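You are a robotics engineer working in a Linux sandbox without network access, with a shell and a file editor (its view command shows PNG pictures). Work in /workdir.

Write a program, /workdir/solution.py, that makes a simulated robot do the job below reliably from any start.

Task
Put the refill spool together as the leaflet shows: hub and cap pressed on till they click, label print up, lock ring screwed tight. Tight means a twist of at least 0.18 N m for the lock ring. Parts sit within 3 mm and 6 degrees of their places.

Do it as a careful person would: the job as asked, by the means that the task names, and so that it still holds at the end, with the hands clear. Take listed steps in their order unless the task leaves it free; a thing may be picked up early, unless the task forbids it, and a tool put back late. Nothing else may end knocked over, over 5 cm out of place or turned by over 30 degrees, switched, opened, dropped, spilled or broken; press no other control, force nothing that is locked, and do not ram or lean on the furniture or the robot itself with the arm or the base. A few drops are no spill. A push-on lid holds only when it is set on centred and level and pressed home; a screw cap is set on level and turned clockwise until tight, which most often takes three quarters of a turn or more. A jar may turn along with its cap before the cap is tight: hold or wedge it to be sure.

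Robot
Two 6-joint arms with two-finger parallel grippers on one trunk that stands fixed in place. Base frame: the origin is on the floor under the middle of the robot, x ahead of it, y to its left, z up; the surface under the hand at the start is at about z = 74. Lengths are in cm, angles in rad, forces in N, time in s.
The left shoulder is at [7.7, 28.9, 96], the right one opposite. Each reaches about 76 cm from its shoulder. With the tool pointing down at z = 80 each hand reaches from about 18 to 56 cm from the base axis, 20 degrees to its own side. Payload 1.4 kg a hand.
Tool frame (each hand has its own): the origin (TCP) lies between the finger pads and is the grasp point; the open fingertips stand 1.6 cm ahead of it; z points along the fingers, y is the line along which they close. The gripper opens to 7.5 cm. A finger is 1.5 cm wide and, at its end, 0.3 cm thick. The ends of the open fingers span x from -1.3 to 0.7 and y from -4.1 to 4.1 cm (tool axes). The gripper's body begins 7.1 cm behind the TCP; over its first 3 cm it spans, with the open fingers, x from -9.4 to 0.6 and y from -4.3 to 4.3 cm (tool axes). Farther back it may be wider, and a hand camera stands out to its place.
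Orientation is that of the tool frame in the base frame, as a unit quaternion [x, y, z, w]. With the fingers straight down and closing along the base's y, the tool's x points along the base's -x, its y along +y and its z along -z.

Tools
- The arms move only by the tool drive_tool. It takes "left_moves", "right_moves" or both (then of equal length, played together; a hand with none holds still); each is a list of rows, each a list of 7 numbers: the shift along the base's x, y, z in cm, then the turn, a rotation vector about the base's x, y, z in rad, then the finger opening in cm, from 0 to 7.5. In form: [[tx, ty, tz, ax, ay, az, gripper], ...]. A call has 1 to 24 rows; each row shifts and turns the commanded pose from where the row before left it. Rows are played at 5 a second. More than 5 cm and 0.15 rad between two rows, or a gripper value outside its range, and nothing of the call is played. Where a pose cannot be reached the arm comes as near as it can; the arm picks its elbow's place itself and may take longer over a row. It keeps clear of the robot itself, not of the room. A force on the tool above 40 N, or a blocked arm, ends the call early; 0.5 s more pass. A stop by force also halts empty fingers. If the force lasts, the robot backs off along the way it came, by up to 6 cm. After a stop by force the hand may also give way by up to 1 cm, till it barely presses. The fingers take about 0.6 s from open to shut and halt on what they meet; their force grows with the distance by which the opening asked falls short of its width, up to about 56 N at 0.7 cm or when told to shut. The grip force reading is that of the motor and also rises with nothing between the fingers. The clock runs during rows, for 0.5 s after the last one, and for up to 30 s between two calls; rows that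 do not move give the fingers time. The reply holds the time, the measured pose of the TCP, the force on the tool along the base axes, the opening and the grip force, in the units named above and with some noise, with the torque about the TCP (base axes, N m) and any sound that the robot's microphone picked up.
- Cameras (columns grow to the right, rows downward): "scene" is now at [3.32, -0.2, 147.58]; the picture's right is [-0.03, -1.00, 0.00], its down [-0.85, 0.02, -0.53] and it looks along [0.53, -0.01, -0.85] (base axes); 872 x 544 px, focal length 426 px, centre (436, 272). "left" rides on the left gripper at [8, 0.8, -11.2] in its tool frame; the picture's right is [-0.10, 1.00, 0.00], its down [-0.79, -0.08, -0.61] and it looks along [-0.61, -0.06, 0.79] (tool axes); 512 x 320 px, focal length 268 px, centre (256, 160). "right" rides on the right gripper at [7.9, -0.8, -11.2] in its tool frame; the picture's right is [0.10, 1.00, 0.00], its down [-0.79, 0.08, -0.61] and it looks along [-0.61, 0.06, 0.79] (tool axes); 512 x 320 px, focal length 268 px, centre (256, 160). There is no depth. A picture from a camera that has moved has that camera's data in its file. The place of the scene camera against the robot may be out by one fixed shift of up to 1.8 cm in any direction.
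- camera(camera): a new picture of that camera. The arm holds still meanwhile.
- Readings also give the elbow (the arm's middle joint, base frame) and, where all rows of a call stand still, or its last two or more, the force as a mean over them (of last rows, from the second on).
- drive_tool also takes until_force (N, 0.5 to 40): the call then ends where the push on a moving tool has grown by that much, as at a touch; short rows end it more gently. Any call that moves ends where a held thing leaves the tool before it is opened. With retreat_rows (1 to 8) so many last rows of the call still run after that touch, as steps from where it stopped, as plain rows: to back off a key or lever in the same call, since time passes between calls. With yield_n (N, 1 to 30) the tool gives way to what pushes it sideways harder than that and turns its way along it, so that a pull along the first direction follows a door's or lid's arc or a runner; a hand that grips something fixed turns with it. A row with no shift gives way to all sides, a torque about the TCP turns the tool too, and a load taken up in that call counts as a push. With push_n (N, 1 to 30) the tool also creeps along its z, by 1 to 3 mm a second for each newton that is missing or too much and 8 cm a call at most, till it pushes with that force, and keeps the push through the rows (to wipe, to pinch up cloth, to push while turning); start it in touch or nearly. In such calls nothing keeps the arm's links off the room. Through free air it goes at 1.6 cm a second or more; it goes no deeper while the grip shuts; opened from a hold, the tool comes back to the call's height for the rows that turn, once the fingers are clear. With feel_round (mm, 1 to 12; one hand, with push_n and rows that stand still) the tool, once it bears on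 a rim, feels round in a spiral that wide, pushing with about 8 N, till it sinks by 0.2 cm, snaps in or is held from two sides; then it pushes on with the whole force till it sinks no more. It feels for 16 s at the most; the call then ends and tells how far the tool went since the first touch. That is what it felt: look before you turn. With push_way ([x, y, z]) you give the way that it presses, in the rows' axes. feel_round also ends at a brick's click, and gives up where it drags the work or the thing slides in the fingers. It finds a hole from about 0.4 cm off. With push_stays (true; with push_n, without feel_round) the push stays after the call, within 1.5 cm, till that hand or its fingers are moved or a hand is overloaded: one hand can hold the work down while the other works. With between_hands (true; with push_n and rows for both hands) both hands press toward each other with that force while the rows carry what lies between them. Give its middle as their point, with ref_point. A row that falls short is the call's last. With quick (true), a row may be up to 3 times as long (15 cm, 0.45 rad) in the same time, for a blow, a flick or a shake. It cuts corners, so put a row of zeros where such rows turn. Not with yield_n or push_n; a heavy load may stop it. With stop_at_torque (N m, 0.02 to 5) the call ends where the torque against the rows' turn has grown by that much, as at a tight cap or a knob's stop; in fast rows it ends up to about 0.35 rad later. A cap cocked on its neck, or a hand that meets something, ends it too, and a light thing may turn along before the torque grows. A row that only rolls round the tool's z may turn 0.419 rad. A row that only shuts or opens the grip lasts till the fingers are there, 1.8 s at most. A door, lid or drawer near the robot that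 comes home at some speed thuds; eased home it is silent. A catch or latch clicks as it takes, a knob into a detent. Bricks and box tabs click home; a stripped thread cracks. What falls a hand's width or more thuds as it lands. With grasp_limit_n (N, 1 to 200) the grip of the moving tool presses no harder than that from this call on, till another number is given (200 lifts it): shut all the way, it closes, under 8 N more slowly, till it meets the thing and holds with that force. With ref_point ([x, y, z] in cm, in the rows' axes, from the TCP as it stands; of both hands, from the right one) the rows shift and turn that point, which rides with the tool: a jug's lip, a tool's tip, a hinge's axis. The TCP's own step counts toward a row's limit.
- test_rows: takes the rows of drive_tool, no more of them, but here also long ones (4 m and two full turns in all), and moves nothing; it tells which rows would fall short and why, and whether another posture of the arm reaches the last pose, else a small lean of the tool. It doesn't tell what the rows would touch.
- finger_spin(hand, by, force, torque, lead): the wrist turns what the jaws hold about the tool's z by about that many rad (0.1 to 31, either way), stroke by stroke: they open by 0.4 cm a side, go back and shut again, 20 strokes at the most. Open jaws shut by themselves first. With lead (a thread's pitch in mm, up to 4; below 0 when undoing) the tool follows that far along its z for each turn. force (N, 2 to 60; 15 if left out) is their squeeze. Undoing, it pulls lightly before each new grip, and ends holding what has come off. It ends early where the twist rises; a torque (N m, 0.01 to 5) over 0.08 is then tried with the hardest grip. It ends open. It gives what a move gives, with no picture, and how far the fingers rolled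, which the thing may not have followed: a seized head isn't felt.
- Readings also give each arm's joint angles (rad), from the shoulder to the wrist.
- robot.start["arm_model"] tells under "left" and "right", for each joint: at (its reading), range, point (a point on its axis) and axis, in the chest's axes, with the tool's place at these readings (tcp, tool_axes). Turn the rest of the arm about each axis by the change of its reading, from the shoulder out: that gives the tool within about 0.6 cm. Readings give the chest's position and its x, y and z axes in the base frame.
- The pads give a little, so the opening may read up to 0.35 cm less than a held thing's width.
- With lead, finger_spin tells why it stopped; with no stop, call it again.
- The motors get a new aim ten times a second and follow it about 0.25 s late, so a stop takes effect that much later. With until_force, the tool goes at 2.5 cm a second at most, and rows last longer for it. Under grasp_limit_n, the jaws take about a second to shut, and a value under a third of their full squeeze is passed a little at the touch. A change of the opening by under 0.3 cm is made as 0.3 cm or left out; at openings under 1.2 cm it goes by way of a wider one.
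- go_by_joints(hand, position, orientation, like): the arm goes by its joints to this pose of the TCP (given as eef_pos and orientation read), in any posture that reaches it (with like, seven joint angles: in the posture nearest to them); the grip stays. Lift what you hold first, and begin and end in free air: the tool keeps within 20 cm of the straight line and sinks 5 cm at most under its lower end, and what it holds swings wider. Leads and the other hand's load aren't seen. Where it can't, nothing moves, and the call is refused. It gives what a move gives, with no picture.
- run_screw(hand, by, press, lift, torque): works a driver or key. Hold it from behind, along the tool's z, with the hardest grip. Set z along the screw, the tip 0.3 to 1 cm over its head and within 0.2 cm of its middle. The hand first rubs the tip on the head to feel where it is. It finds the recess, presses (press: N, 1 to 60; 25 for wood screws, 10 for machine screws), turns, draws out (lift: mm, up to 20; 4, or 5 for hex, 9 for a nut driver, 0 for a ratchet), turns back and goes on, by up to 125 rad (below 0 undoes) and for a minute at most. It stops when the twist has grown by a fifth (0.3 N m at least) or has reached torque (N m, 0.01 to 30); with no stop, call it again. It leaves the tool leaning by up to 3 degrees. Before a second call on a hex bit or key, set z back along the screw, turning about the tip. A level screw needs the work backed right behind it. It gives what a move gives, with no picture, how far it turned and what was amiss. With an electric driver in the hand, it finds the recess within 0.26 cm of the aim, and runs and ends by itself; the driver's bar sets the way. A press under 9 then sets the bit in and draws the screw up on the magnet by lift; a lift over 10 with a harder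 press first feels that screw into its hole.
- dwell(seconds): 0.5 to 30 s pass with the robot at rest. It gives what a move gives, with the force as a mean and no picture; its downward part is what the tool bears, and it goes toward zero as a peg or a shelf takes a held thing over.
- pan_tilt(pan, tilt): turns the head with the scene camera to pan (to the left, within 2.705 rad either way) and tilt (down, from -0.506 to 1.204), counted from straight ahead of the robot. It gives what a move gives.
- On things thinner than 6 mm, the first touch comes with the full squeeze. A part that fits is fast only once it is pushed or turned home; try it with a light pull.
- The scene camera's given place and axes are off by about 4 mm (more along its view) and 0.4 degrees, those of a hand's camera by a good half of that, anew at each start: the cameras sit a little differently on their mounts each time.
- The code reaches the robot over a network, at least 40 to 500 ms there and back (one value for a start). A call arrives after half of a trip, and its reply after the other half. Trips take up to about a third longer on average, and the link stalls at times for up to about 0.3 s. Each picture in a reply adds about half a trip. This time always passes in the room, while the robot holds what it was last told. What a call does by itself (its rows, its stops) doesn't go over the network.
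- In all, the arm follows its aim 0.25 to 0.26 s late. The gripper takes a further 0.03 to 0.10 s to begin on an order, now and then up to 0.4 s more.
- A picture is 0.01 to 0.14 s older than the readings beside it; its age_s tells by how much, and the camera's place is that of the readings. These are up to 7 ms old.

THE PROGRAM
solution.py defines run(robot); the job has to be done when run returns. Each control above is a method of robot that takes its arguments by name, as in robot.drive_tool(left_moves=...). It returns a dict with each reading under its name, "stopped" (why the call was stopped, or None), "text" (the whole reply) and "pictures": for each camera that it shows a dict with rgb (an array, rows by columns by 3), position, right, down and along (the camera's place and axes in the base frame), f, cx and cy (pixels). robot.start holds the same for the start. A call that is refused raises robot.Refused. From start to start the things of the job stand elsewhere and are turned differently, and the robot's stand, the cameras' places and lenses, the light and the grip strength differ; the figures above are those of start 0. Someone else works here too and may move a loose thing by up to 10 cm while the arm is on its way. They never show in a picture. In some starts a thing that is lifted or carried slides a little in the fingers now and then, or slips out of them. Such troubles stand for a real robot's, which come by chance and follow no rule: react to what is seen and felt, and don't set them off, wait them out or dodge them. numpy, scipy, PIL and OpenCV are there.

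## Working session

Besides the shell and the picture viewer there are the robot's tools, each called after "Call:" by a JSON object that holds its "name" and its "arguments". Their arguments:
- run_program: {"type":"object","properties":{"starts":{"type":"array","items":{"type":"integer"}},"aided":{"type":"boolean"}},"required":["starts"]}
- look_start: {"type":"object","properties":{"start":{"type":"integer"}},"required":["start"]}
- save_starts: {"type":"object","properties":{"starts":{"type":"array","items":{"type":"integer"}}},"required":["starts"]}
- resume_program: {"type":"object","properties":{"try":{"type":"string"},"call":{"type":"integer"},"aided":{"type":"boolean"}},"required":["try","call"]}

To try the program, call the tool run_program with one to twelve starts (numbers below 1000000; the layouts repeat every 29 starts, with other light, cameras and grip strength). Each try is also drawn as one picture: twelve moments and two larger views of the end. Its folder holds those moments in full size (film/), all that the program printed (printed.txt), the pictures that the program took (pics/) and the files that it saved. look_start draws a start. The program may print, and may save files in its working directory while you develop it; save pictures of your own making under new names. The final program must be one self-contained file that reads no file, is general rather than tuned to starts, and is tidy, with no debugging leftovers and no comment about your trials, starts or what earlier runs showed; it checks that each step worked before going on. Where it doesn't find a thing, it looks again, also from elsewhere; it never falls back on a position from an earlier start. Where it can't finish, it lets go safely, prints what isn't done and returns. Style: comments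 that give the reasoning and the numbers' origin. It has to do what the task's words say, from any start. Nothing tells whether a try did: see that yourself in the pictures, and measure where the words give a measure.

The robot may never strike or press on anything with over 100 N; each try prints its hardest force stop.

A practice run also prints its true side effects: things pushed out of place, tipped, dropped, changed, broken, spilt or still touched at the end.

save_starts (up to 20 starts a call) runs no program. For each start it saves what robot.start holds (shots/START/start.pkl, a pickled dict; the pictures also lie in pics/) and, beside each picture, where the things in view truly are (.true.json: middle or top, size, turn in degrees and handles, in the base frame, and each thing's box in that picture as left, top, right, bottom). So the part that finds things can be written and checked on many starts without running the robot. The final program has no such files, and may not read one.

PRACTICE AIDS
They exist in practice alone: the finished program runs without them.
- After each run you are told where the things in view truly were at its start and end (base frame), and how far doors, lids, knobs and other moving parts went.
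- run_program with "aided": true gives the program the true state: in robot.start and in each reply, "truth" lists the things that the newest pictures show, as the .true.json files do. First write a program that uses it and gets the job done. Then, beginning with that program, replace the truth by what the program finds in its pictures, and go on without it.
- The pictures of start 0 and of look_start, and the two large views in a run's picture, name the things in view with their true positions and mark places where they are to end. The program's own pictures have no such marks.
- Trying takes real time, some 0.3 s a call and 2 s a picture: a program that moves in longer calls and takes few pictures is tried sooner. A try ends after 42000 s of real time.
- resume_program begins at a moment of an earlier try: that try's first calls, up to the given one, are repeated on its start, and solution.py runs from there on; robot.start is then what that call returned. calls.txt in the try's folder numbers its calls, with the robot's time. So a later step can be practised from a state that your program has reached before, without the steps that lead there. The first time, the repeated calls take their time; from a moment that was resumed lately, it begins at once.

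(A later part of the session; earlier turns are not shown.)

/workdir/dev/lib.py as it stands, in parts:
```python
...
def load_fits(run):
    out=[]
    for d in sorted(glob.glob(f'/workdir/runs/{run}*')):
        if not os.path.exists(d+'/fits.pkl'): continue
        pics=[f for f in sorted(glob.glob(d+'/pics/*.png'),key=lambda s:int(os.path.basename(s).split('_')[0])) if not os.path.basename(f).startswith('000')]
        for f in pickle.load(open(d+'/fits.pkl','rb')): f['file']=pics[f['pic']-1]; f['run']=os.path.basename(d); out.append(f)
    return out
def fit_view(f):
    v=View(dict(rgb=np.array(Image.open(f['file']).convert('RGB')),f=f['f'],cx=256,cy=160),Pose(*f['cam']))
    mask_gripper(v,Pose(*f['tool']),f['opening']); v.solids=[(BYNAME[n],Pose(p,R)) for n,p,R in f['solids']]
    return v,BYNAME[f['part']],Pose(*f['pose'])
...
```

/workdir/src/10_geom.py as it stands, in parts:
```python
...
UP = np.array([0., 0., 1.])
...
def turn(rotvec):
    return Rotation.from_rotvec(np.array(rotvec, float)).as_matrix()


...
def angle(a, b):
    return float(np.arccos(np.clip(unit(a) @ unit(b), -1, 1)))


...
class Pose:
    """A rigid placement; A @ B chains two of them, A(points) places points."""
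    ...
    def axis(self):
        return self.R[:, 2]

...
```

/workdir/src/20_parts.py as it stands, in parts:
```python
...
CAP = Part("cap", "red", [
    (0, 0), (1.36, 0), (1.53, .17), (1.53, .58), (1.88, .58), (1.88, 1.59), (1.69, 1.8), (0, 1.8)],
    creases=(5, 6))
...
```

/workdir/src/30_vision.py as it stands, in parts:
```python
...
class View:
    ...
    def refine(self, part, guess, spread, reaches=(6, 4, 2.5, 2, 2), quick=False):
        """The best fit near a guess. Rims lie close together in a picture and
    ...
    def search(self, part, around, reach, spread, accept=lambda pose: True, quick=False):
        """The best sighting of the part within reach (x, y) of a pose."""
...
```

```bash
cd /workdir && cat src/60_steps.py
```

```text
    # -- Putting parts on the spool ------------------------------------------

    def over_spool(self, R, height, aside=0.):
        """The tool's pose that holds the load, turned as R, over the spool's
        axis; height is its underside's over its seat."""
        tool = Pose(self.seat(self.held) + UP * height, R) @ self.in_hand.inv
        return tool.moved(aside * np.sign(self.in_hand.p[1]) * unit(tool.R[:, 1] * [1, 1, 0]))

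    def top(self):
        return max(self.where[part].p[2] + part.height for part in self.fitted)

    def take_aim(self):
        """See load and spool in one picture, so that the camera's errors cancel.
        Tells whether the spool is about where it was."""
        view = self.view()
        if self.held.radius > 4:
            self.spot_through(view)
            return True
        return self.spot_spool(view, close=True) < .5

    def bring_over(self, part, spin=None):
        """Carry the load over the spool; tells how it is turned, and the height
        over its seat at which it meets the spool's top."""
        arm = self.arm
        top = max(SEATS[p] + p.height for p in self.fitted) - SEATS[part]
        for _ in range(4):
            pose = self.choose_set_down(self.seat(part), top + 3, self.fitted, spin)
            if not pose:
                raise Setback(f"this hold on the {part.name} does not reach the spool")
            # A wide load hides the spool, so that is seen from beside it first.
            sight = self.over_spool(pose.R, top + 3, (part.radius + 3) * (part.radius > 4))
            sight = arm.in_reach(sight)
            arm.travel(sight, self.safe_height(sight), 2.5)
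            if self.spot_spool(self.view()) > 3:
                continue
            arm.settle(self.over_spool(pose.R, top + 1.5))
            if self.take_aim():
                return pose.R, top
        raise Setback("the spool does not stay in its place")

    def slide_on(self, part, stop):
        """Lower the load till its underside is stop (cm) over its seat."""
        arm = self.arm
        R, top = self.bring_over(part)
        if part is RING:
            # The thread draws the ring straight as it takes; against a hard
            # grip that jerk would pop the hub off.
            arm.set_grip(0, grasp_limit_n=8)
        # The refill passes the neck freely and is aimed over the hub's shoulder.
        hover = top + (-1.2 if part is REFILL else .5)
        # The chamfers catch about 2.5 mm. After a miss it looks again, and
        # then tries round about, in case the camera errs.
        for aside in np.array([(0, 0, 0), (0, 0, 0), (.2, 0, 0), (-.1, .17, 0), (-.1, -.17, 0)]):
            arm.line_up(self.over_spool(R, top + .7), .15, self.in_hand.p)
            arm.descend(self.over_spool(R, hover + .2), point=self.in_hand.p)
            self.take_aim()
            arm.line_up(self.over_spool(R, hover).moved(aside), .08, self.in_hand.p)
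            log('aim', part)
            left = arm.descend(self.over_spool(R, stop).moved(aside), point=self.in_hand.p)
            log('state', left)
            if left < .45:
                return
            arm.ease()
            arm.rise(self.over_spool(R, hover + 1).p[2], 1.)
        raise Setback(f"the {part.name} does not slide on")

    def hook(self, part):
        """A finger is in the hole of a flat part, so it cannot be threaded on
        level: its far side is dipped over the hub's neck, then it is let go."""
        arm = self.arm
        R, top = self.bring_over(part, self.where[LOWER].spin if part is UPPER else None)
        away = np.sign(self.in_hand.p[1]) * unit(self.over_spool(R, 0).R[:, 1] * [1, 1, 0])
        lean = .16
        R = turn(np.cross(UP, away) * lean) @ R
        low = top + .15 - 2.1 * lean        # the hole's near edge stays over the neck
        arm.settle(self.over_spool(R, low + 1.4, .2))
        self.take_aim()
        point = self.in_hand.p
        arm.line_up(self.over_spool(R, low + .6, .2), point=point)
        log('aim', part)
        left = arm.descend(self.over_spool(R, low, .2), .4, 3, point)
        log('state', left)
        # Drawn back till the hole's far edge lies against the neck.
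        for _ in range(3):
            if (self.over_spool(R, low, -.2)(point) - arm.tool(point)) @ away < -.1:
                arm.nudge(self.over_spool(R, low, -.2), 0, point)
        self.release(.6)

    def press(self):
        """Push harder and harder till the snap fit is heard to take."""
        arm = self.arm
        for force in (10, 20, 30):
            if self.ear.owed:
                arm.push(force)
                log('press')
        # The last newtons under the arm's own stop at 40 N.
        for _ in range(4):
            if self.ear.owed and arm.force[2] < 35 and not arm.reply["stopped"]:
                arm.drive([np.r_[-UP * .2, 0, 0, 0]] * 3 + [np.zeros(6)] * 3)
                log('press')
        arm.ease()

    def put_on(self, part):
        if part in (UPPER, LABEL):
            return self.hook(part)
        # Refill and cartridge are let go well on their way, before a finger
        # meets the hub; the ring's thread takes 0.9 cm over its seat.
        self.slide_on(part, {HUB: 0, REFILL: 2.4, RING: .75, CARTRIDGE: 3., CAP: .2}[part])
        if part is HUB:
            self.press()
        elif part is RING:
            self.arm.push(6)
            log('state')
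        self.release(.4 if part is REFILL else 1.5)

    def sits(self, view, part, place):
        """Whether the picture shows the part at that place on the spool."""
        if part is CAP:
            # Its edges are not told from the ring's around it. It only has to
            # cover the hub's mouth, as its click has the last word.
            top = place(polar(.9, np.arange(12) * np.pi / 6, CAP.height))
            log('cover', view.share(view.coloured(CAP.colour), top[None])[0])
            return view.share(view.coloured(CAP.colour), top[None])[0] > .8
        # In its bore the cartridge can only be off in height.
        side, lean = (.01, .002) if part is CARTRIDGE else (.4, .08)
        seen = view.refine(part, place, [side, side, .4, lean, lean, .1])
        log('inspect', part, seen, seen.pose.p - place.p)
        # The task's 3 mm and 6 degrees; one camera tells a height less well.
        return (seen.score > .6 and apart(seen.pose, place) < .3
                and abs(seen.pose.p[2] - place.p[2]) < .4 and angle(seen.pose.axis, UP) < .1
                and (part not in (REFILL, UPPER) or view.score(HUB, self.where[HUB]) > SEEN))

    def inspect(self, part):
        """Look at the spool from above. If the part sits on it, it counts as fitted."""
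        arm, before = self.arm, (list(self.fitted), dict(self.where))
        R = tool_axes(arm.bearing(self.seat(part)))
        over = np.r_[self.seat(part)[:2], self.where[LOWER].p[2] + 13] + 2 * R[:, 0]
        arm.grip = 7.5
        arm.travel(arm.in_reach(Pose(over, R)), over[2] - 2)
        view = self.view()
        high = UP * .9 * (part is RING)         # it is not screwed down yet
        self.where[part] = Pose(self.seat(part) + high).spun(self.where[part].spin)
        self.fitted.append(part)
        try:
            self.spot_spool(view)
            seated = self.sits(view, part, Pose(self.seat(part) + high, self.where[part].R))
        except Setback:
            seated = False
        if not seated:
            self.fitted, self.where = before
        return seated

    def take_off(self, part):
        """A hub or cap that sits cocked would jam under a push. It is taken by
        its place in the spool and set down on the table, where it rights itself."""
        arm = self.arm

        def goal(height):
            return grasp(part, Pose(self.seat(part) + UP * height), arm.bearing(self.seat(part)), 0, 0)
        arm.travel(arm.in_reach(goal(part.height + 2)), goal(part.height + 2).p[2])
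        self.spot_spool(self.view())
        arm.line_up(goal(part.height), .15)
        self.where[part] = Pose(self.seat(part))
        self.fitted.remove(part)
        self.take(part, goal(0))
        self.put_aside()

    def press_home(self, yaw):
        """Press with the fingertips on the top of the hub, ring or cap."""
        arm = self.arm
        part, opening = next((part, opening) for part, opening in ((CAP, 0), (RING, 4.4), (HUB, 3.2))
                             if part in self.fitted)
        R = tool_axes(yaw)

        def goal(height):
            return Pose(self.where[part].raised(part.height + height).p - R @ NIB, R)
        arm.travel(arm.in_reach(goal(4)), goal(4).p[2])
        self.spot_spool(self.view())
        arm.set_grip(opening, grasp_limit_n=200)
        arm.move(goal(1.5), step=2)
        arm.line_up(goal(.6))
        arm.descend(goal(-.7))
        self.press()
        arm.rise(goal(3).p[2], 1.)
        arm.grip = 7.5

    # -- The lock ring -------------------------------------------------------

    def see_ring(self, yaw):
        """Come down over the ring on the hub; tells how far it is over its seat."""
        arm = self.arm
        if self.ear.owed:      # a hub that has popped would turn with the ring
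            self.press_home(yaw)
        for _ in range(3):
            goal = grasp(RING, self.where[RING], yaw, 0, 0).moved(UP * 2.5)
            arm.grip = 7.5
            arm.travel(goal, self.safe_height(goal) if apart(arm.tool, goal) > 3 else goal.p[2])
            arm.settle(goal.moved(-UP * .6))
            view = self.view()
            if self.spot_spool(view, close=True) < 1.5:
                break
        seat = self.seat(RING)
        seen = max((view.refine(RING, Pose(seat + UP * gap), [.15, .15, .3, .02, .02, .1])
                    for gap in (0, .45, .9)), key=lambda seen: seen.score)
        log('ring', RING, seen, seen.pose.p - seat)
        if seen.score < .6:
            raise Setback("the lock ring is not in sight on the hub")
        gap = np.clip(seen.pose.p[2] - seat[2], 0, 1)
        self.where[RING] = Pose(np.r_[seen.pose.p[:2], seat[2] + gap])
        return gap

    def turn_ring(self, yaw, by, firmly=False):
        """One stroke clockwise; tells whether the twist ended it."""
        arm = self.arm
        goal = grasp(RING, self.where[RING], yaw, 0, 0)
        arm.line_up(goal.moved(UP), .15)
        if arm.descend(goal, .6) > .35:
            raise Setback("the fingers were stopped above the lock ring")
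        # A light grip cannot pry the hub off.
        arm.set_grip(0, grasp_limit_n=12)
        if abs(arm.opening - HOLDS[RING].width) > .4:
            raise Setback("the fingers missed the lock ring")
        if firmly:
            arm.set_grip(0, grasp_limit_n=200)
            arm.push(8, np.zeros((4, 6)))
            stopped = arm.push(8, arm.roll(by, .08), stop_at_torque=TWIST)
        else:
            stopped = arm.push(8, arm.roll(by, .13), stop_at_torque=.1)
        log('state', by)
        arm.ease()
        arm.set_grip(7.5)
        arm.rise(arm.tool.p[2] + 2.5, 1.)
        return "torque" in str(stopped)

    def run_ring_down(self):
        """Long strokes of one hand, for as long as they get the ring down."""
        arm, gaps = self.arm, [9, 9]
        for _ in range(12):
            ring = self.where[RING]
            yaws = [yaw for yaw in arm.bearing(ring.p) + np.arange(-2.1, 2.11, .1)
                    if arm.joints_for(grasp(RING, ring, yaw, 0, 0).moved(UP * 2.5)) is not None]
            if len(yaws) < 8:
                raise Setback("the spool is too far off to turn its ring")
            gaps.append(self.see_ring(yaws[-2]))
            if gaps[-1] < .06 or gaps[-1] > gaps[-3] - .1:
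                break
            # No farther than to its seat, past which the spool would wander.
            by = min(yaws[-2] - yaws[1], 2 * np.pi * gaps[-1] / PITCH)
            stopped = self.turn_ring(yaws[-2], by)
            if gaps[-1] < .3 and (stopped or by < yaws[-2] - yaws[1]):
                break

    def ledge(self, arm, yaw):
        """The pose in which shut fingers, leaning in from the arm's side, rest
        on the lower flange where it stands out from under the refill."""
        out = heading(yaw + np.copysign(np.pi / 2, arm.base[1]))
        R = turn(np.cross(UP, out) * .7) @ tool_axes(yaw)
        return Pose(self.where[LOWER].p + out * 6.35 + UP * (PLATE + .12) - R @ NIB, R)

    def hold_down(self, arm):
        """Pin the spool to the table; tells the hand's yaw."""
        for yaw in (0, .3, -.3, .6, -.6):
            pose = self.ledge(arm, yaw)
            if (self.headroom(pose(hand_points(2)), self.fitted, 2.) > 1
                    and arm.joints_for(pose) is not None
                    and arm.joints_for(pose.raised(-8).moved(UP * 2), 0) is not None):
                break
        else:
            raise Setback("there is no room to hold the spool")
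        self.use(arm)
        arm.grip = 7.5
        arm.travel(self.ledge(arm, yaw).raised(-8).moved(UP * 2), HIGH)
        self.spot_spool(self.view())
        arm.set_grip(0, grasp_limit_n=20)
        arm.settle(self.ledge(arm, yaw).raised(-3).moved(UP * .7))
        self.spot_spool(self.view(), close=True)
        pose = self.ledge(arm, yaw)
        arm.settle(pose.moved(UP * 1.3))
        arm.line_up(pose.moved(UP * .6))
        arm.descend(pose.moved(-UP * .6), .4, 3)
        log('state', arm.tool.p - pose.p)
        # The soft wrist gives inward under the load, so the push aims outward.
        arm.push(15, way=-UP - .45 * pose.axis * [1, 1, 0], push_stays=True)
        log('state', arm.tool.p - pose.p)
        return yaw

    def tighten(self):
        """The spool slips on the table at about the twist that is asked for,
        so the other hand holds it for the last part of a turn."""
        arm = self.arm
        other = self.arms[arm is self.arms[0]]
        try:
            yaw = self.hold_down(other) + .3
            self.arm = arm
            for _ in range(12):
                down = self.see_ring(yaw) < .25
                if self.turn_ring(yaw, .64, down) and down and not self.ear.owed:
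                    return
            raise Setback("the lock ring does not get tight")
        finally:
            self.arm = arm
            if other.tool.p[2] < HIGH:
                other.drive(np.zeros((1, 6)))
                other.ease()
                other.move(other.tool.raised(-7).moved(UP), step=1.5)
                other.grip = 7.5
            self.park(other)

    # -- The leaflet's steps -------------------------------------------------

    def prepare(self):
        self.survey(PARTS)
        if LOWER not in self.where:
            self.hunt(LOWER)
        for arm in self.arms[::-1]:
            self.calibrate(arm)

    def fit(self, part):
        """One step of the leaflet, taken up at whatever stage it was left."""
        if part is LOWER:
            # The spool is built where both hands reach it upright.
            self.pick(LOWER)
            self.put_aside()
            self.fitted = [LOWER]
            return
        # After a mishap the part may have fallen into its place.
        if (part not in self.fitted and part in self.where
                and apart(self.where[part], self.where[LOWER]) < 3):
            self.take_up_spool()
            if self.inspect(part) and part is CAP:
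                self.take_off(part)
        if part not in self.fitted:
            self.fetch(part)
            self.put_on(part)
            if not self.inspect(part):
                raise Setback(f"the {part.name} has not come to sit on its place")
        if part is RING:
            self.take_up_spool()
            self.run_ring_down()
            self.tighten()
        if self.ear.owed:
            self.take_up_spool()
            self.press_home(self.arm.bearing(self.seat(part)))
        if self.ear.owed:
            if part in (HUB, CAP):
                self.take_off(part)
            raise Setback(f"the {'cap' if part is CAP else 'hub'} does not click")

    def take_up_spool(self):
        """Work on the spool needs an upright hand, and room to turn it."""
        if self.arm.span(self.where[LOWER]) > 42:
            self.use(self.nearer_arm(self.where[LOWER]))

    def free_hand(self):
        """Put down what the hand still holds, and lift it clear."""
        arm = self.arm
        arm.drive(np.zeros((3, 6)))
        arm.ease()
        if self.held and arm.opening > HOLDS[self.held].width - .6:
            arm.rise(self.safe_height(arm.tool), 1.)
            self.put_aside()
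        self.held = None
        arm.set_grip(arm.opening + 1)
        arm.rise(HIGH)
        arm.grip = 7.5

    def persist(self, step, *parts):
        """Take a step; after a setback, look the table over and try again."""
        for tries_left in range(TRIES - 1, -1, -1):
            try:
                if tries_left < TRIES - 1:
                    self.free_hand()
                    loose = [part for part in parts if part not in self.fitted]
                    self.strayed.update(loose)
                    self.survey(loose)
                return step(*parts)
            except (Setback, self.robot.Refused) as setback:
                log('SETBACK', setback)
                if not tries_left:
                    raise Setback(setback) from None
                print(f"Trying again: {setback}.")

    def withdraw(self):
        """End with both hands empty and clear of the work."""
        for move in (self.free_hand, self.let_go, *(partial(self.park, arm) for arm in self.arms)):
            try:
                move()
            except (Setback, self.robot.Refused) as setback:
                print(f"While withdrawing: {setback}.")

    def let_go(self):
        """The last resort for a load with no free place: down where it is."""
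        if self.held:
            self.arm.descend(Pose(np.r_[self.arm.tool.p[:2], TABLE], self.arm.tool.R), 1.)
            self.release(1.)


PITCH = .3          # of the ring's thread: 0.9 cm in three turns
TWIST = .35         # N m; twice the 0.18 asked, as the reading has the joints' friction in it
TRIES = 8


def run(robot):
    job, done = Job(robot), []
    try:
        job.persist(job.prepare)
        for part in PARTS:
            job.ear.owed += part in (HUB, CAP)
            job.persist(job.fit, part)
            done.append(part)
        print("The spool is put together.")
    except Setback as setback:
        left = ", ".join(part.name for part in PARTS if part not in done)
        print(f"Not done: {left}; {setback}.")
    finally:
        job.withdraw()
```

```bash
cd /workdir && cat dev/dbg.py dev/e2.py dev/e4.py dev/e6.py dev/sum.py dev/build.py dev/sub.py; ls runs | tail -30
```

```text
import pickle
np.set_printoptions(suppress=True,linewidth=200,precision=2)
TN={'lower flange':LOWER,'refill hub':HUB,'filament refill':REFILL,'upper flange':UPPER,'label ring':LABEL,'lock ring':RING,'desiccant cartridge':CARTRIDGE,'hub cap':CAP}
def tpose(t): return Pose([*t['centre'][:2],t['foot_top_z'][0]],turn(UP*np.radians(t['yaw']+30)))
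class Spy:
    def __init__(s,robot):
        s.r=robot; s.start=robot.start; s.Refused=robot.Refused; s.log=[]; s.truth={}; s.see(robot.start); s.n=0; s.npic=0
    def see(s,r):
        for t in r.get('truth') or []:
            if t['name'] in TN: s.truth[TN[t['name']]]=t
    def __getattr__(s,name):
        def f(**k):
            r=getattr(s.r,name)(**k); s.see(r); G['out']+=[f"{s.n+1} HEARD {r['heard']}\n"] if r.get('heard') else []; s.n+=1; s.npic+=name=='camera'; s.log.append((name,k,{a:b for a,b in r.items() if a!='pictures'})); return r
        return f
    def tt(s,*parts):
        return ' | '.join(f"{p.name[:6]} {s.truth[p]['centre']} tilt {s.truth[p]['tilt']} yaw {s.truth[p]['yaw']}" for p in parts)
def extra(r):
    keys=('time_s','left','right','chest','head')
    return ' / '.join(l for l in r['text'].split('\n') if not l.startswith(keys))
def state(a,tag=''):
    print(f"{tag:10s} p{a.tool.p} lean{np.degrees(-a.tool.axis[:2])} F{a.force} T{np.array(a.reply[a.side+'_ft_torque'])} op {a.opening} gf {a.reply[a.side+'_grip_force']} t {a.reply['time_s']} {extra(a.reply)[:300]}")
G={'fits':[],'out':[]}
_view=Arm.view
def _v(self,*a):
    v=G['view']=_view(self,*a); G['tool']=self.tool; G['opening']=self.opening; return v
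Arm.view=_v
def dump():
    open('debug.txt','w').write(''.join(G['out']))
    pickle.dump(G['job'].robot.log,open('log.pkl','wb')); pickle.dump(G['fits'],open('fits.pkl','wb'))
def log(tag,*a):
    job=G['job']; spy=job.robot; out=[]
    for x in a:
        if isinstance(x,Part):
            t=spy.truth.get(x); out.append(x.name[:6]+(f" true {tpose(t).p} t{t['tilt']}" if t else ''))
        elif isinstance(x,Sighting) and x.pose is None: out.append('none')
        elif isinstance(x,Sighting): out.append(f"s{x.score:.2f} {x.pose.p} lean{np.degrees(x.pose.axis[:2])}")
        elif isinstance(x,(float,list,np.ndarray)): out.append(str(np.round(np.array(x,float),2)))
        else: out.append(str(x))
    arm=job.arm; r=arm.reply
    S=[x for x in a if isinstance(x,Sighting)]
    if S and tag!='survey' and S[0].pose is not None and 'view' in G:
        v=G['view']; P=[x for x in a if isinstance(x,Part)][0]
        G['fits'].append(dict(n=spy.n,tag=tag,part=P.name,pose=(S[0].pose.p,S[0].pose.R),score=S[0].score,pic=spy.npic,cam=(v.pose.p,v.pose.R),f=v.f,tool=(G['tool'].p,G['tool'].R),opening=G['opening'],solids=[(q.name,w.p,w.R) for q,w in v.solids]+[(q.name,S[0].pose.raised(h).p,S[0].pose.R) for q,h in v.riders],truth={q.name:t for q,t in spy.truth.items()}))
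    if tag=='aim':
        P=a[0]; g=HUB if HUB in job.fitted else LOWER; b=(arm.tool@job.in_hand).p-job.seat(P); t=tpose(spy.truth[P]).p-tpose(spy.truth[g]).p-UP*(SEATS[P]-SEATS[g]) if P in spy.truth else b*np.nan
        out=[P.name[:6],f'believed {b} true {t} err {np.linalg.norm((b-t)[:2]):.2f} lean {np.degrees((arm.tool@job.in_hand).axis[:2])} t{spy.truth[P]["tilt"] if P in spy.truth else ""}']
    if tag in('shut','press','state'): out.append(f"p{arm.tool.p} F{arm.force} Tz {r[arm.side+'_ft_torque'][2]} op {arm.opening} gf {r[arm.side+'_grip_force']} {extra(r)[:200]}")
    G['out'].append(' '.join([f"{spy.n:3d} {arm.side[0]} {tag}",*out])+'\n')
def begin(robot):
    job=G['job']=Job(Spy(robot)); return job
def snapshot(job):
    P=lambda p:(p.p,p.R)
    arms=[{k:(P(v) if isinstance(v,Pose) else v) for k,v in a.__dict__.items() if k not in('robot','chain','ear')} for a in job.arms]
    s=dict(arms=arms,arm=job.arms.index(job.arm),where={p.name:P(w) for p,w in job.where.items()},fitted=[p.name for p in job.fitted],held=job.held and job.held.name,in_hand=P(job.in_hand),rims=job.rims,unsnapped=job.ear.owed,table=(job.table.rgb.astype(np.uint8),job.table.f,job.table.centre+.5,P(job.table.pose)),start=dict(job.robot.start))
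    pickle.dump(s,open(f'snap{job.robot.n}.pkl','wb')); G['out'].append(f'SNAP {job.robot.n}\n')
def restore(robot,s):
    s=pickle.load(open(s,'rb')); spy=Spy(robot); spy.start=s['start']; job=G['job']=Job(spy); N={p.name:p for p in PARTS}
    for a,d in zip(job.arms,s['arms']):
        a.__dict__.update(d); a.read=Pose(*a.read)
    job.arm=job.arms[s['arm']]; job.where={N[n]:Pose(*w) for n,w in s['where'].items()}; job.fitted=[N[n] for n in s['fitted']]
    job.held=N.get(s['held']); job.in_hand=Pose(*s['in_hand']); job.rims=s['rims']; job.ear.owed=s.get('unsnapped',False)
    if 'table' in s: rgb,f,c,p=s['table']; job.table=View(dict(rgb=rgb,f=f,cx=c[0],cy=c[1]),Pose(*p))
    return job
_run=run; _Job=Job
class Job(_Job):
    def __init__(self,robot):
        super().__init__(robot); G['job']=self
    def persist(self,step,*parts):
        log('STEP',*parts); super().persist(step,*parts); snapshot(self)
def run(robot):
    try: _run(Spy(robot))
    finally: dump()
# drop test: each listed part is let go once, somewhere on its way to the spool
DROP=set(DROP_PARTS)
_bring=Job.bring_over
def bring(self,part,spin=None):
    if part in DROP:
        DROP.discard(part); arm=self.arm
        rng=np.random.default_rng(int(abs(self.robot.start['left_eef_pos'][0]*100))+PARTS.index(part))
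        R=self.choose_set_down(self.seat(part),5,self.fitted,spin).R
        top=max(SEATS[p]+p.height for p in self.fitted)-SEATS[part]
        goal=self.over_spool(R,top+3); h=self.safe_height(goal); share=rng.uniform(*SHARE)
        g=between(arm.tool,goal,share); g=Pose(np.r_[g.p[:2],h],g.R)
        if part.radius<3 and part is not RING and TOPPLE:
            g=Pose(g.p+UP*1.5,turn(heading(rng.uniform(0,7))*.75)@g.R)
            for _ in range(20):
                if arm.joints_for(g,0) is not None: break
                g=Pose(g.p,turn(heading(rng.uniform(0,7))*.75)@tool_axes(arm.bearing(g.p)))
        arm.travel(arm.in_reach(g),h,2.5)
        arm.set_grip(arm.opening+1.5); arm.set_grip(0)
        log('DROP',part,share)
        raise Setback('test drop')
    return _bring(self,part,spin)
Job.bring_over=bring
# resume harness: needs SNAP (path), SIDE (0/1 arm at work), RETRY (begin as after a setback)
def run(robot):
    job=restore(robot,SNAP)
    try:
        for a in job.arms: a.note(robot.start)
        job.arm=job.arms[SIDE]; first=RETRY
        for part in PARTS:
            if part in job.fitted and not (part is RING and globals().get('REDO_RING')): continue
            job.ear.owed+=part in (HUB,CAP)
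            if first:
                job.free_hand(); job.strayed.add(part); job.survey([part]); first=False
            job.persist(job.fit,part)
            if part is globals().get('LAST'): break
        print('done')
    except Setback as e: print('GAVE UP',e)
    finally: job.withdraw(); dump()
import sys,glob,re
for run in sys.argv[1:]:
  for d in sorted(glob.glob(f'/workdir/runs/{run}*'),key=lambda s:int(s.split('start')[1])):
    try: L=open(d+'/debug.txt').read().split('\n')
    except: print(d,'no debug'); continue
    o=[]
    for l in L:
        w=l.split()
        if len(w)<3: continue
        if w[2]=='grasp':
            t=abs(float(l.split('[')[1].split()[1])); o.append(f'g{t:.2f}'.replace('0.','.') if t>.01 else 'g')
        elif w[2]=='STEP' and len(w)>3: o.append('|'+w[3][:3].upper())
        elif w[2]=='aim': o.append('a'+re.search(r'err (\S+)',l).group(1).replace('0.','.'))
        elif w[2]=='SETBACK': o.append(f'<<{w[0]} '+' '.join(w[3:])[:70]+'>>')
        elif w[1]=='HEARD': o.append('*'+' '.join(w[2:])+f'@{w[0]}')
    print(d.split('/')[-1],' '.join(o),'n',[l.split()[0] for l in L if l[:3].strip().isdigit()][-1])
"""python3 dev/build.py [main file]: joins src/[0-8]*.py and an optional experiment into solution.py"""
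import glob,sys
t=''.join(open(f).read() for f in sorted(glob.glob('/workdir/src/[0-8]*.py')))
for f in sys.argv[1:]: t+='\n\n'+open(f).read()
open('/workdir/solution.py','w').write(t)
def sub(f,a,b):
    f='/workdir/src/'+[x for x in __import__('os').listdir('/workdir/src') if x.startswith(str(f))][0]
    t=open(f).read(); assert t.count(a)==1,(f,a,t.count(a)); open(f,'w').write(t.replace(a,b))
025_start0
025_start1
025_start3
025_start4
025_start5
025_start6
026_start1
027_start0
027_start2
027_start3
027_start4
027_start5
027_start6
028_start7
028_start8
028_start9
029_start9
030_start10
030_start11
030_start12
030_start13
030_start14
030_start15
030_start16
030_start17
030_start18
030_start19
031_start17
032_start17
033_start17
```

```bash
cd /workdir && cat runs/033_start17/debug.txt | cut -c1-170 | head -120; cat dev/lib.py dev/show.py
```

```text
  8 r spot upper  true [32.   2.3 78.2] t0 s0.81 [33.15  1.26 78.08] lean[0.04 0.03]
  8 r survey cap true [31.9  2.6 78.7] t30 s0.87 [33.31  1.49 78.75] lean[-0.22 -0.09]
  8 r STEP cap true [31.9  2.6 78.7] t30
 11 r spot upper  true [32.   2.3 78.2] t0 s0.90 [32.87  1.58 78.01] lean[ 0.67 -0.54]
 11 r cover 1.0
 14 r spot upper  true [32.   2.3 78.2] t0 s0.92 [32.61  1.68 77.98] lean[ 0.69 -0.54]
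 23 r state [-0.07  0.06  0.04] p[32.62  1.7  81.92] F[ 0.1 -1.2  0.5] Tz 0.01 op 7.5 gf 0.0 
 25 r shut p[32.84  1.74 82.23] F[1.7 3.2 3.5] Tz -0.03 op 1.71 gf 58.2 
 25 r SETBACK the fingers missed the cap
 34 r spot upper  true [32.1  2.3 78.2] t0 s0.81 [33.23  1.26 78.1 ] lean[-0.    0.03]
 34 r survey cap true [32.   2.5 78.8] t90 s0.76 [33.58  1.41 78.44] lean[-0.01 -0.02]
 37 l hunt cap true [32.   2.5 78.8] t90 s0.78 [34.54  0.81 80.13] lean[-24.79  26.87]
 40 l spot cap true [32.   2.5 78.8] t90 s0.82 [33.37  1.67 80.98] lean[-15.38  28.  ]
 43 l spot cap true [32.   2.5 78.8] t90 s0.78 [33.22  2.35 80.92] lean[ 22.91 -52.49]
 49 r spot cap true [32.   2.5 78.8] t90 s0.75 [32.98  2.34 80.08] lean[ 20.45 -27.38]
 52 r spot cap true [32.   2.5 78.8] t90 s0.81 [33.86  1.26 81.24] lean[ 14.53 -22.45]
 55 r spot cap true [32.   2.5 78.8] t90 s0.77 [34.37  0.6  81.15] lean[-34.83  45.36]
 63 l spot cap true [32.   2.5 78.8] t90 s0.72 [33.79  0.63 80.17] lean[-14.5   32.36]
 66 l spot cap true [32.   2.5 78.8] t90 s0.81 [33.43  1.65 80.96] lean[-8.41 30.25]
 69 l spot cap true [32.   2.5 78.8] t90 s0.85 [32.53  1.98 80.97] lean[ 44.15 -36.52]
 69 l SETBACK the cap cannot be taken where it lies
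 76 l spot upper  true [32.1  2.3 78.2] t0 s0.80 [33.22  1.26 78.12] lean[0.02 0.04]
 76 l survey cap true [32.   2.5 78.8] t90 s0.75 [33.55  1.43 78.48] lean[ 0.01 -0.05]
 79 l spot upper  true [32.1  2.3 78.2] t0 s0.85 [33.28  1.48 78.62] lean[0.02 0.09]
 79 l cover 1.0
 82 l spot upper  true [32.1  2.3 78.2] t0 s0.89 [33.31  1.43 78.67] lean[ 0.04 -0.05]
 91 l state [-0.01 -0.01  0.03] p[33.38  1.38 82.6 ] F[-0.8  0.7  0.1] Tz -0.04 op 7.5 gf 0.1 
 93 l shut p[33.37  1.45 82.32] F[0.  0.2 1.2] Tz 0.0 op 3.72 gf 58.3 
 95 l load cap true [31.9  2.5 81.1] t91 s0.39 [33.28  1.49 82.45] lean[2.58 1.89] [ 0.1  -0.06 -0.25]
 99 l load cap true [31.9 51.5 74.6] t92 s0.65 [32.29 49.72 76.58] lean[2.09 3.31] [ 0.64 -0.19 -0.88]
109 l spot cap true [32.3 51.7 73.6] t90 s0.91 [32.28 49.59 76.41] lean[38.93 41.99]
113 l spot cap true [32.3 51.7 73.6] t90 s0.85 [32.31 49.67 76.18] lean[38.83 42.11]
116 l spot cap true [32.3 51.7 73.6] t90 s0.87 [32.28 49.62 76.63] lean[39.3  41.51]
118 l grasp [ 0.93 -0.42 -1.  ]
123 l state [-0.01 -0.09 -0.26] p[33.27 50.6  77.12] F[-1.5 -0.4  1. ] Tz 0.03 op 6.01 gf 0.2 
125 l shut p[33.3  50.71 77.04] F[ 0.2 -1.1  1.6] Tz -0.03 op 3.63 gf 55.2 
127 l load cap true [32.1 51.7 75.9] t91 s0.93 [32.23 49.43 78.72] lean[38.8  42.08] [-0.16 -0.03  0.11]
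127 l aside 1.17 False
131 l load cap true [32.3 52.4 76.5] t89 s0.89 [33.89 50.08 78.19] lean[-55.3   14.96] [-0.1  -0.05  0.08]
143 l spot cap true [32.2 52.4 73.6] t90 s0.81 [33.82 50.09 75.61] lean[-55.24  15.15]
148 l spot cap true [32.2 52.4 73.6] t90 s0.90 [31.98 51.3  76.09] lean[ 52.99 -21.76]
152 l spot cap true [32.2 52.4 73.6] t90 s0.82 [32.04 51.32 76.28] lean[ 54.76 -16.79]
155 l spot cap true [32.2 52.4 73.6] t90 s0.84 [34.17 50.88 77.27] lean[-54.73  16.47]
159 l spot cap true [32.2 52.4 73.6] t90 s0.89 [31.93 51.41 76.11] lean[ 53.01 -21.73]
163 l spot cap true [32.2 52.4 73.6] t90 s0.83 [32.02 51.28 76.29] lean[ 55.12 -15.61]
168 l spot cap true [32.2 52.4 73.6] t90 s0.72 [34.05 51.06 77.1 ] lean[-54.99  15.97]
173 l spot cap true [32.2 52.4 73.6] t90 s0.89 [31.98 51.38 76.02] lean[ 53.08 -21.57]
173 l SETBACK the cap cannot be taken where it lies
import glob,pickle,json,sys,time,os
exec(compile(''.join(open(_f).read() for _f in sorted(glob.glob('/workdir/src/[0-8]*.py'))),'src','exec'))
from PIL import Image
np.set_printoptions(suppress=True,linewidth=160)
TN={'lower flange':LOWER,'refill hub':HUB,'filament refill':REFILL,'upper flange':UPPER,'label ring':LABEL,'lock ring':RING,'desiccant cartridge':CARTRIDGE,'hub cap':CAP}
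def tpose(t): return Pose([*t['centre'][:2],t['foot_top_z'][0]],turn(UP*np.radians(t['yaw']+30)))
def hand_view(st,pic,c,mount=None):
    tool=Pose(st[c+'_eef_pos'],Rotation.from_quat(st[c+'_orientation']).as_matrix())
    v=View(pic,camera_pose(pic))
    if mount is None:
        p,_=v.fit(lambda p:finger_outline(v,p,st[c+'_opening']),tool,[.25]*3+[.004]*3,(12,8,5,3,2,2))
        mount=tool.inv(p.p)
    v.pose=v.pose.moved(-tool.R@mount)
    mask_gripper(v,tool,st[c+'_opening'])
    return v,tool,mount
def draw(view,part,pose,size=320,pad=12,text=''):
    X,_=view.outline(part,pose); uv=view.project(X if len(X) else pose.p[None])
    c=(uv.min(0)+uv.max(0))/2; r=(uv.max(0)-uv.min(0)).max()/2+pad; k=size/(2*r)
    M=np.array([[k,0,size/2-k*c[0]],[0,k,size/2-k*c[1]]])
    im=cv2.warpAffine((255*(view.rgb/255)**.8*(.75+.25*view.free[...,None])).astype(np.uint8),M,(size,size),flags=cv2.INTER_CUBIC)
    for q in uv: cv2.circle(im,tuple(np.round((M@[*q,1])*4).astype(int)),3,(0,255,0),-1,cv2.LINE_AA,2)
    cv2.putText(im,text,(2,12),0,.45,(255,0,255))
    return im
def tile(ims,cols,out='/tmp/z.png'):
    ims=list(ims); ims+=[ims[0]*0]*(-len(ims)%cols)
    Image.fromarray(np.vstack([np.hstack(ims[i:i+cols]) for i in range(0,len(ims),cols)])).save(out)
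def load_pic(run,n,cam=None):
    f=glob.glob(f'/workdir/runs/{run}*/pics/{n:03d}_{cam or "*"}.png')[0]; j=json.load(open(f[:-4]+'.json'))
    return f,j
BYNAME={p.name:p for p in PARTS}
def load_fits(run):
    out=[]
    for d in sorted(glob.glob(f'/workdir/runs/{run}*')):
        if not os.path.exists(d+'/fits.pkl'): continue
        pics=[f for f in sorted(glob.glob(d+'/pics/*.png'),key=lambda s:int(os.path.basename(s).split('_')[0])) if not os.path.basename(f).startswith('000')]
        for f in pickle.load(open(d+'/fits.pkl','rb')): f['file']=pics[f['pic']-1]; f['run']=os.path.basename(d); out.append(f)
    return out
def fit_view(f):
    v=View(dict(rgb=np.array(Image.open(f['file']).convert('RGB')),f=f['f'],cx=256,cy=160),Pose(*f['cam']))
    mask_gripper(v,Pose(*f['tool']),f['opening']); v.solids=[(BYNAME[n],Pose(p,R)) for n,p,R in f['solids']]
    return v,BYNAME[f['part']],Pose(*f['pose'])
def whole(fs,scale=1):
    v=fit_view(fs[0])[0]; im=cv2.resize((255*(v.rgb/255)**.8).astype(np.uint8),None,fx=scale,fy=scale,interpolation=cv2.INTER_CUBIC); txt=str(fs[0]['n'])
    for f,c in zip(fs,[(0,255,0),(255,0,255),(0,255,255),(255,255,0)]*3):
        v,part,pose=fit_view(f); txt+=f" {f['tag']}:{part.name[:3]} {f['score']:.2f}"
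        for q in v.project(v.outline(part,pose)[0]): cv2.circle(im,tuple(np.round(((q+.5)*scale-.5)*4).astype(int)),3,c,-1,cv2.LINE_AA,2)
    cv2.putText(im,txt,(2,12),0,.45,(255,0,0)); return im
"""python3 dev/show.py RUN cols scale n1 n2 ... : the pictures at these call numbers with their fits -> /tmp/z.png"""
exec(open('/workdir/dev/lib.py').read())
F=load_fits(sys.argv[1]); tile([whole([f for f in F if f['n']==int(n)],float(sys.argv[3])) for n in sys.argv[4:]],int(sys.argv[2]))
```

```bash
cd /workdir && python3 dev/show.py 033 3 1.0 109 116 143 148 155 159 163 168 173
```

```text
(no output)
```

View /tmp/z.png

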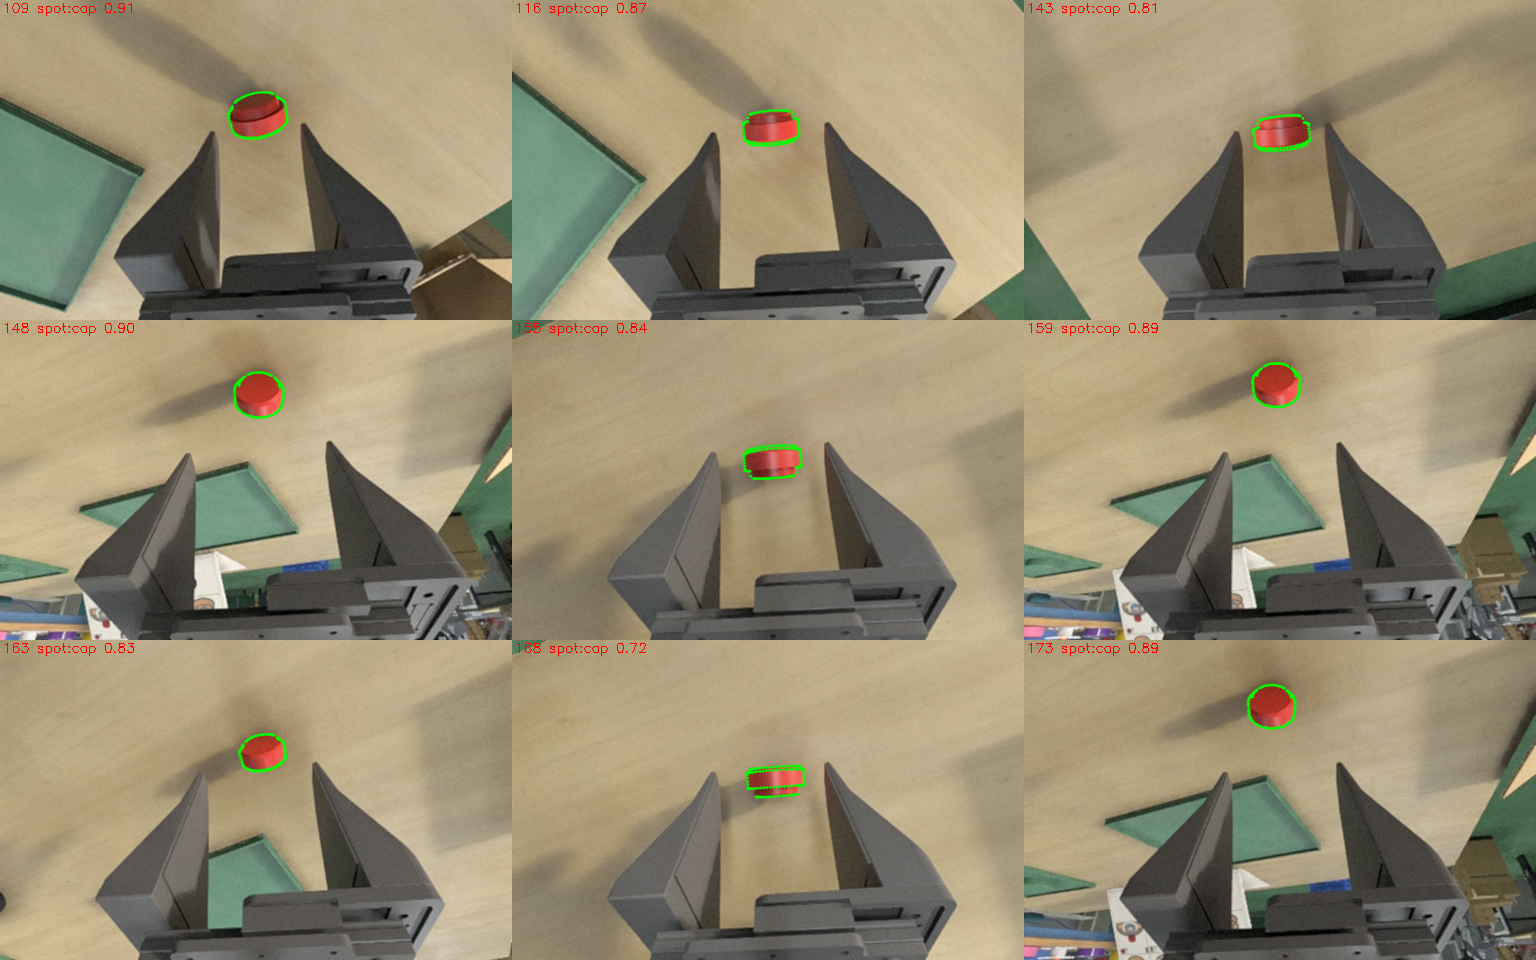

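```bash
cd /workdir && cat > /tmp/c.py <<'E'
exec(open('/workdir/dev/lib.py').read())
F=[f for f in load_fits('033') if f['n'] in (109,113,116,143,148,152,155,159,163,168,173) and f['part']=='cap']
for cr in [(5,6),(4,5,6),(2,4,5,6),(2,4,5),(2,4,6),(1,4,6),(1,4,5)]:
    CAP.creases=cr; o=[]
    for f in F:
        v,part,pose=fit_view(f)
        if f['n']>120 and pose.axis[0]>0 : pose=pose@Pose(UP*part.height,turn([np.pi,0,0]))
        fl=pose@Pose(UP*part.height,turn([np.pi,0,0]))
        s=[v.search(CAP,p,2,[1,1,.3,.15,.15,.3]).score for p in (pose,fl)]
        o.append(f"{s[0]:.2f}/{s[1]:.2f}")
    print(cr,*o)
E
python3 /tmp/c.py
```

```text
(5, 6) 0.90/0.79 0.85/0.80 0.87/0.41 0.74/0.22 0.84/0.91 0.77/0.82 0.86/0.25 0.83/0.90 0.76/0.82 0.72/0.23 0.81/0.90
(4, 5, 6) 0.91/0.79 0.87/0.80 0.80/0.41 0.67/0.22 0.84/0.81 0.77/0.70 0.74/0.25 0.83/0.81 0.76/0.71 0.72/0.22 0.81/0.79
(2, 4, 5, 6) 0.75/0.80 0.73/0.81 0.61/0.48 0.49/0.29 0.84/0.70 0.78/0.66 0.63/0.33 0.83/0.70 0.78/0.65 0.59/0.36 0.81/0.69
(2, 4, 5) 0.75/0.87 0.73/0.87 0.61/0.62 0.49/0.48 0.82/0.70 0.78/0.66 0.63/0.51 0.82/0.70 0.78/0.65 0.59/0.47 0.80/0.69
(2, 4, 6) 0.72/0.81 0.72/0.80 0.59/0.42 0.51/0.38 0.91/0.70 0.85/0.61 0.67/0.43 0.90/0.68 0.85/0.63 0.64/0.40 0.89/0.68
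(1, 4, 6) 0.88/0.80 0.83/0.78 0.77/0.50 0.67/0.33 0.91/0.68 0.84/0.57 0.83/0.35 0.90/0.63 0.84/0.55 0.82/0.42 0.90/0.66
(1, 4, 5) 0.88/0.86 0.83/0.87 0.77/0.57 0.64/0.43 0.82/0.68 0.76/0.59 0.74/0.46 0.82/0.65 0.76/0.61 0.72/0.23 0.80/0.65
```

```bash
cd /workdir && cat > /tmp/c2.py <<'E'
exec(open('/workdir/dev/lib.py').read())
F=[f for r in ('027','030','028') for f in load_fits(r) if f['part']=='cap' and f['tag'] in('spot','load') and f['score']>.5 and f['pose'][1][2,2]>.9]
print(len(F))
V=[fit_view(f) for f in F]
res={}
for cr in [(5,6),(1,4,6),(1,4,5,6)]:
    CAP.creases=cr; o=[]
    for f,(v,part,pose) in zip(F,V):
        sp=[.3,.3,.3,.04,.04,.04] if f['tag']=='load' else [1,1,.4,.15,.15,.3]
        s=v.refine(CAP,pose,sp)
        o.append([s.score,np.linalg.norm(s.pose.p-pose.p),np.degrees(angle(s.pose.axis,UP)),f['tag']=='load'])
    o=np.array(o)
    for k in (0,1):
        m=o[o[:,3]==k]; print(cr,'load' if k else 'spot',len(m),'score',np.percentile(m[:,0],[0,10,50]).round(2),'move',np.percentile(m[:,1],[50,90,100]).round(2),'lean',np.percentile(m[:,2],[50,90,100]).round(1))
E
python3 /tmp/c2.py
```

```text
138
(5, 6) spot 71 score [0.07 0.84 0.91] move [0.07 0.56 1.04] lean [ 2.5 15.2 26.1]
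(5, 6) load 67 score [0.69 0.73 0.77] move [0.02 0.3  0.35] lean [ 1.   2.7 24.8]
(1, 4, 6) spot 71 score [0.09 0.85 0.91] move [0.16 0.6  0.89] lean [ 6.6 13.5 27.5]
(1, 4, 6) load 67 score [0.66 0.73 0.78] move [0.03 0.29 0.34] lean [ 1.   2.6 24.7]
(1, 4, 5, 6) spot 71 score [0.07 0.84 0.91] move [0.07 0.56 1.04] lean [ 2.5 15.2 26.1]
(1, 4, 5, 6) load 67 score [0.69 0.73 0.77] move [0.02 0.3  0.35] lean [ 1.   2.7 24.8]
```

```bash
cd /workdir && sed -i 's/for cr in .*/for cr in [(1,4,5,6)]:/' /tmp/c.py && python3 /tmp/c.py
```

```text
(1, 4, 5, 6) 0.88/0.79 0.83/0.80 0.77/0.41 0.64/0.22 0.84/0.68 0.77/0.59 0.74/0.25 0.83/0.65 0.76/0.61 0.72/0.22 0.81/0.65
```

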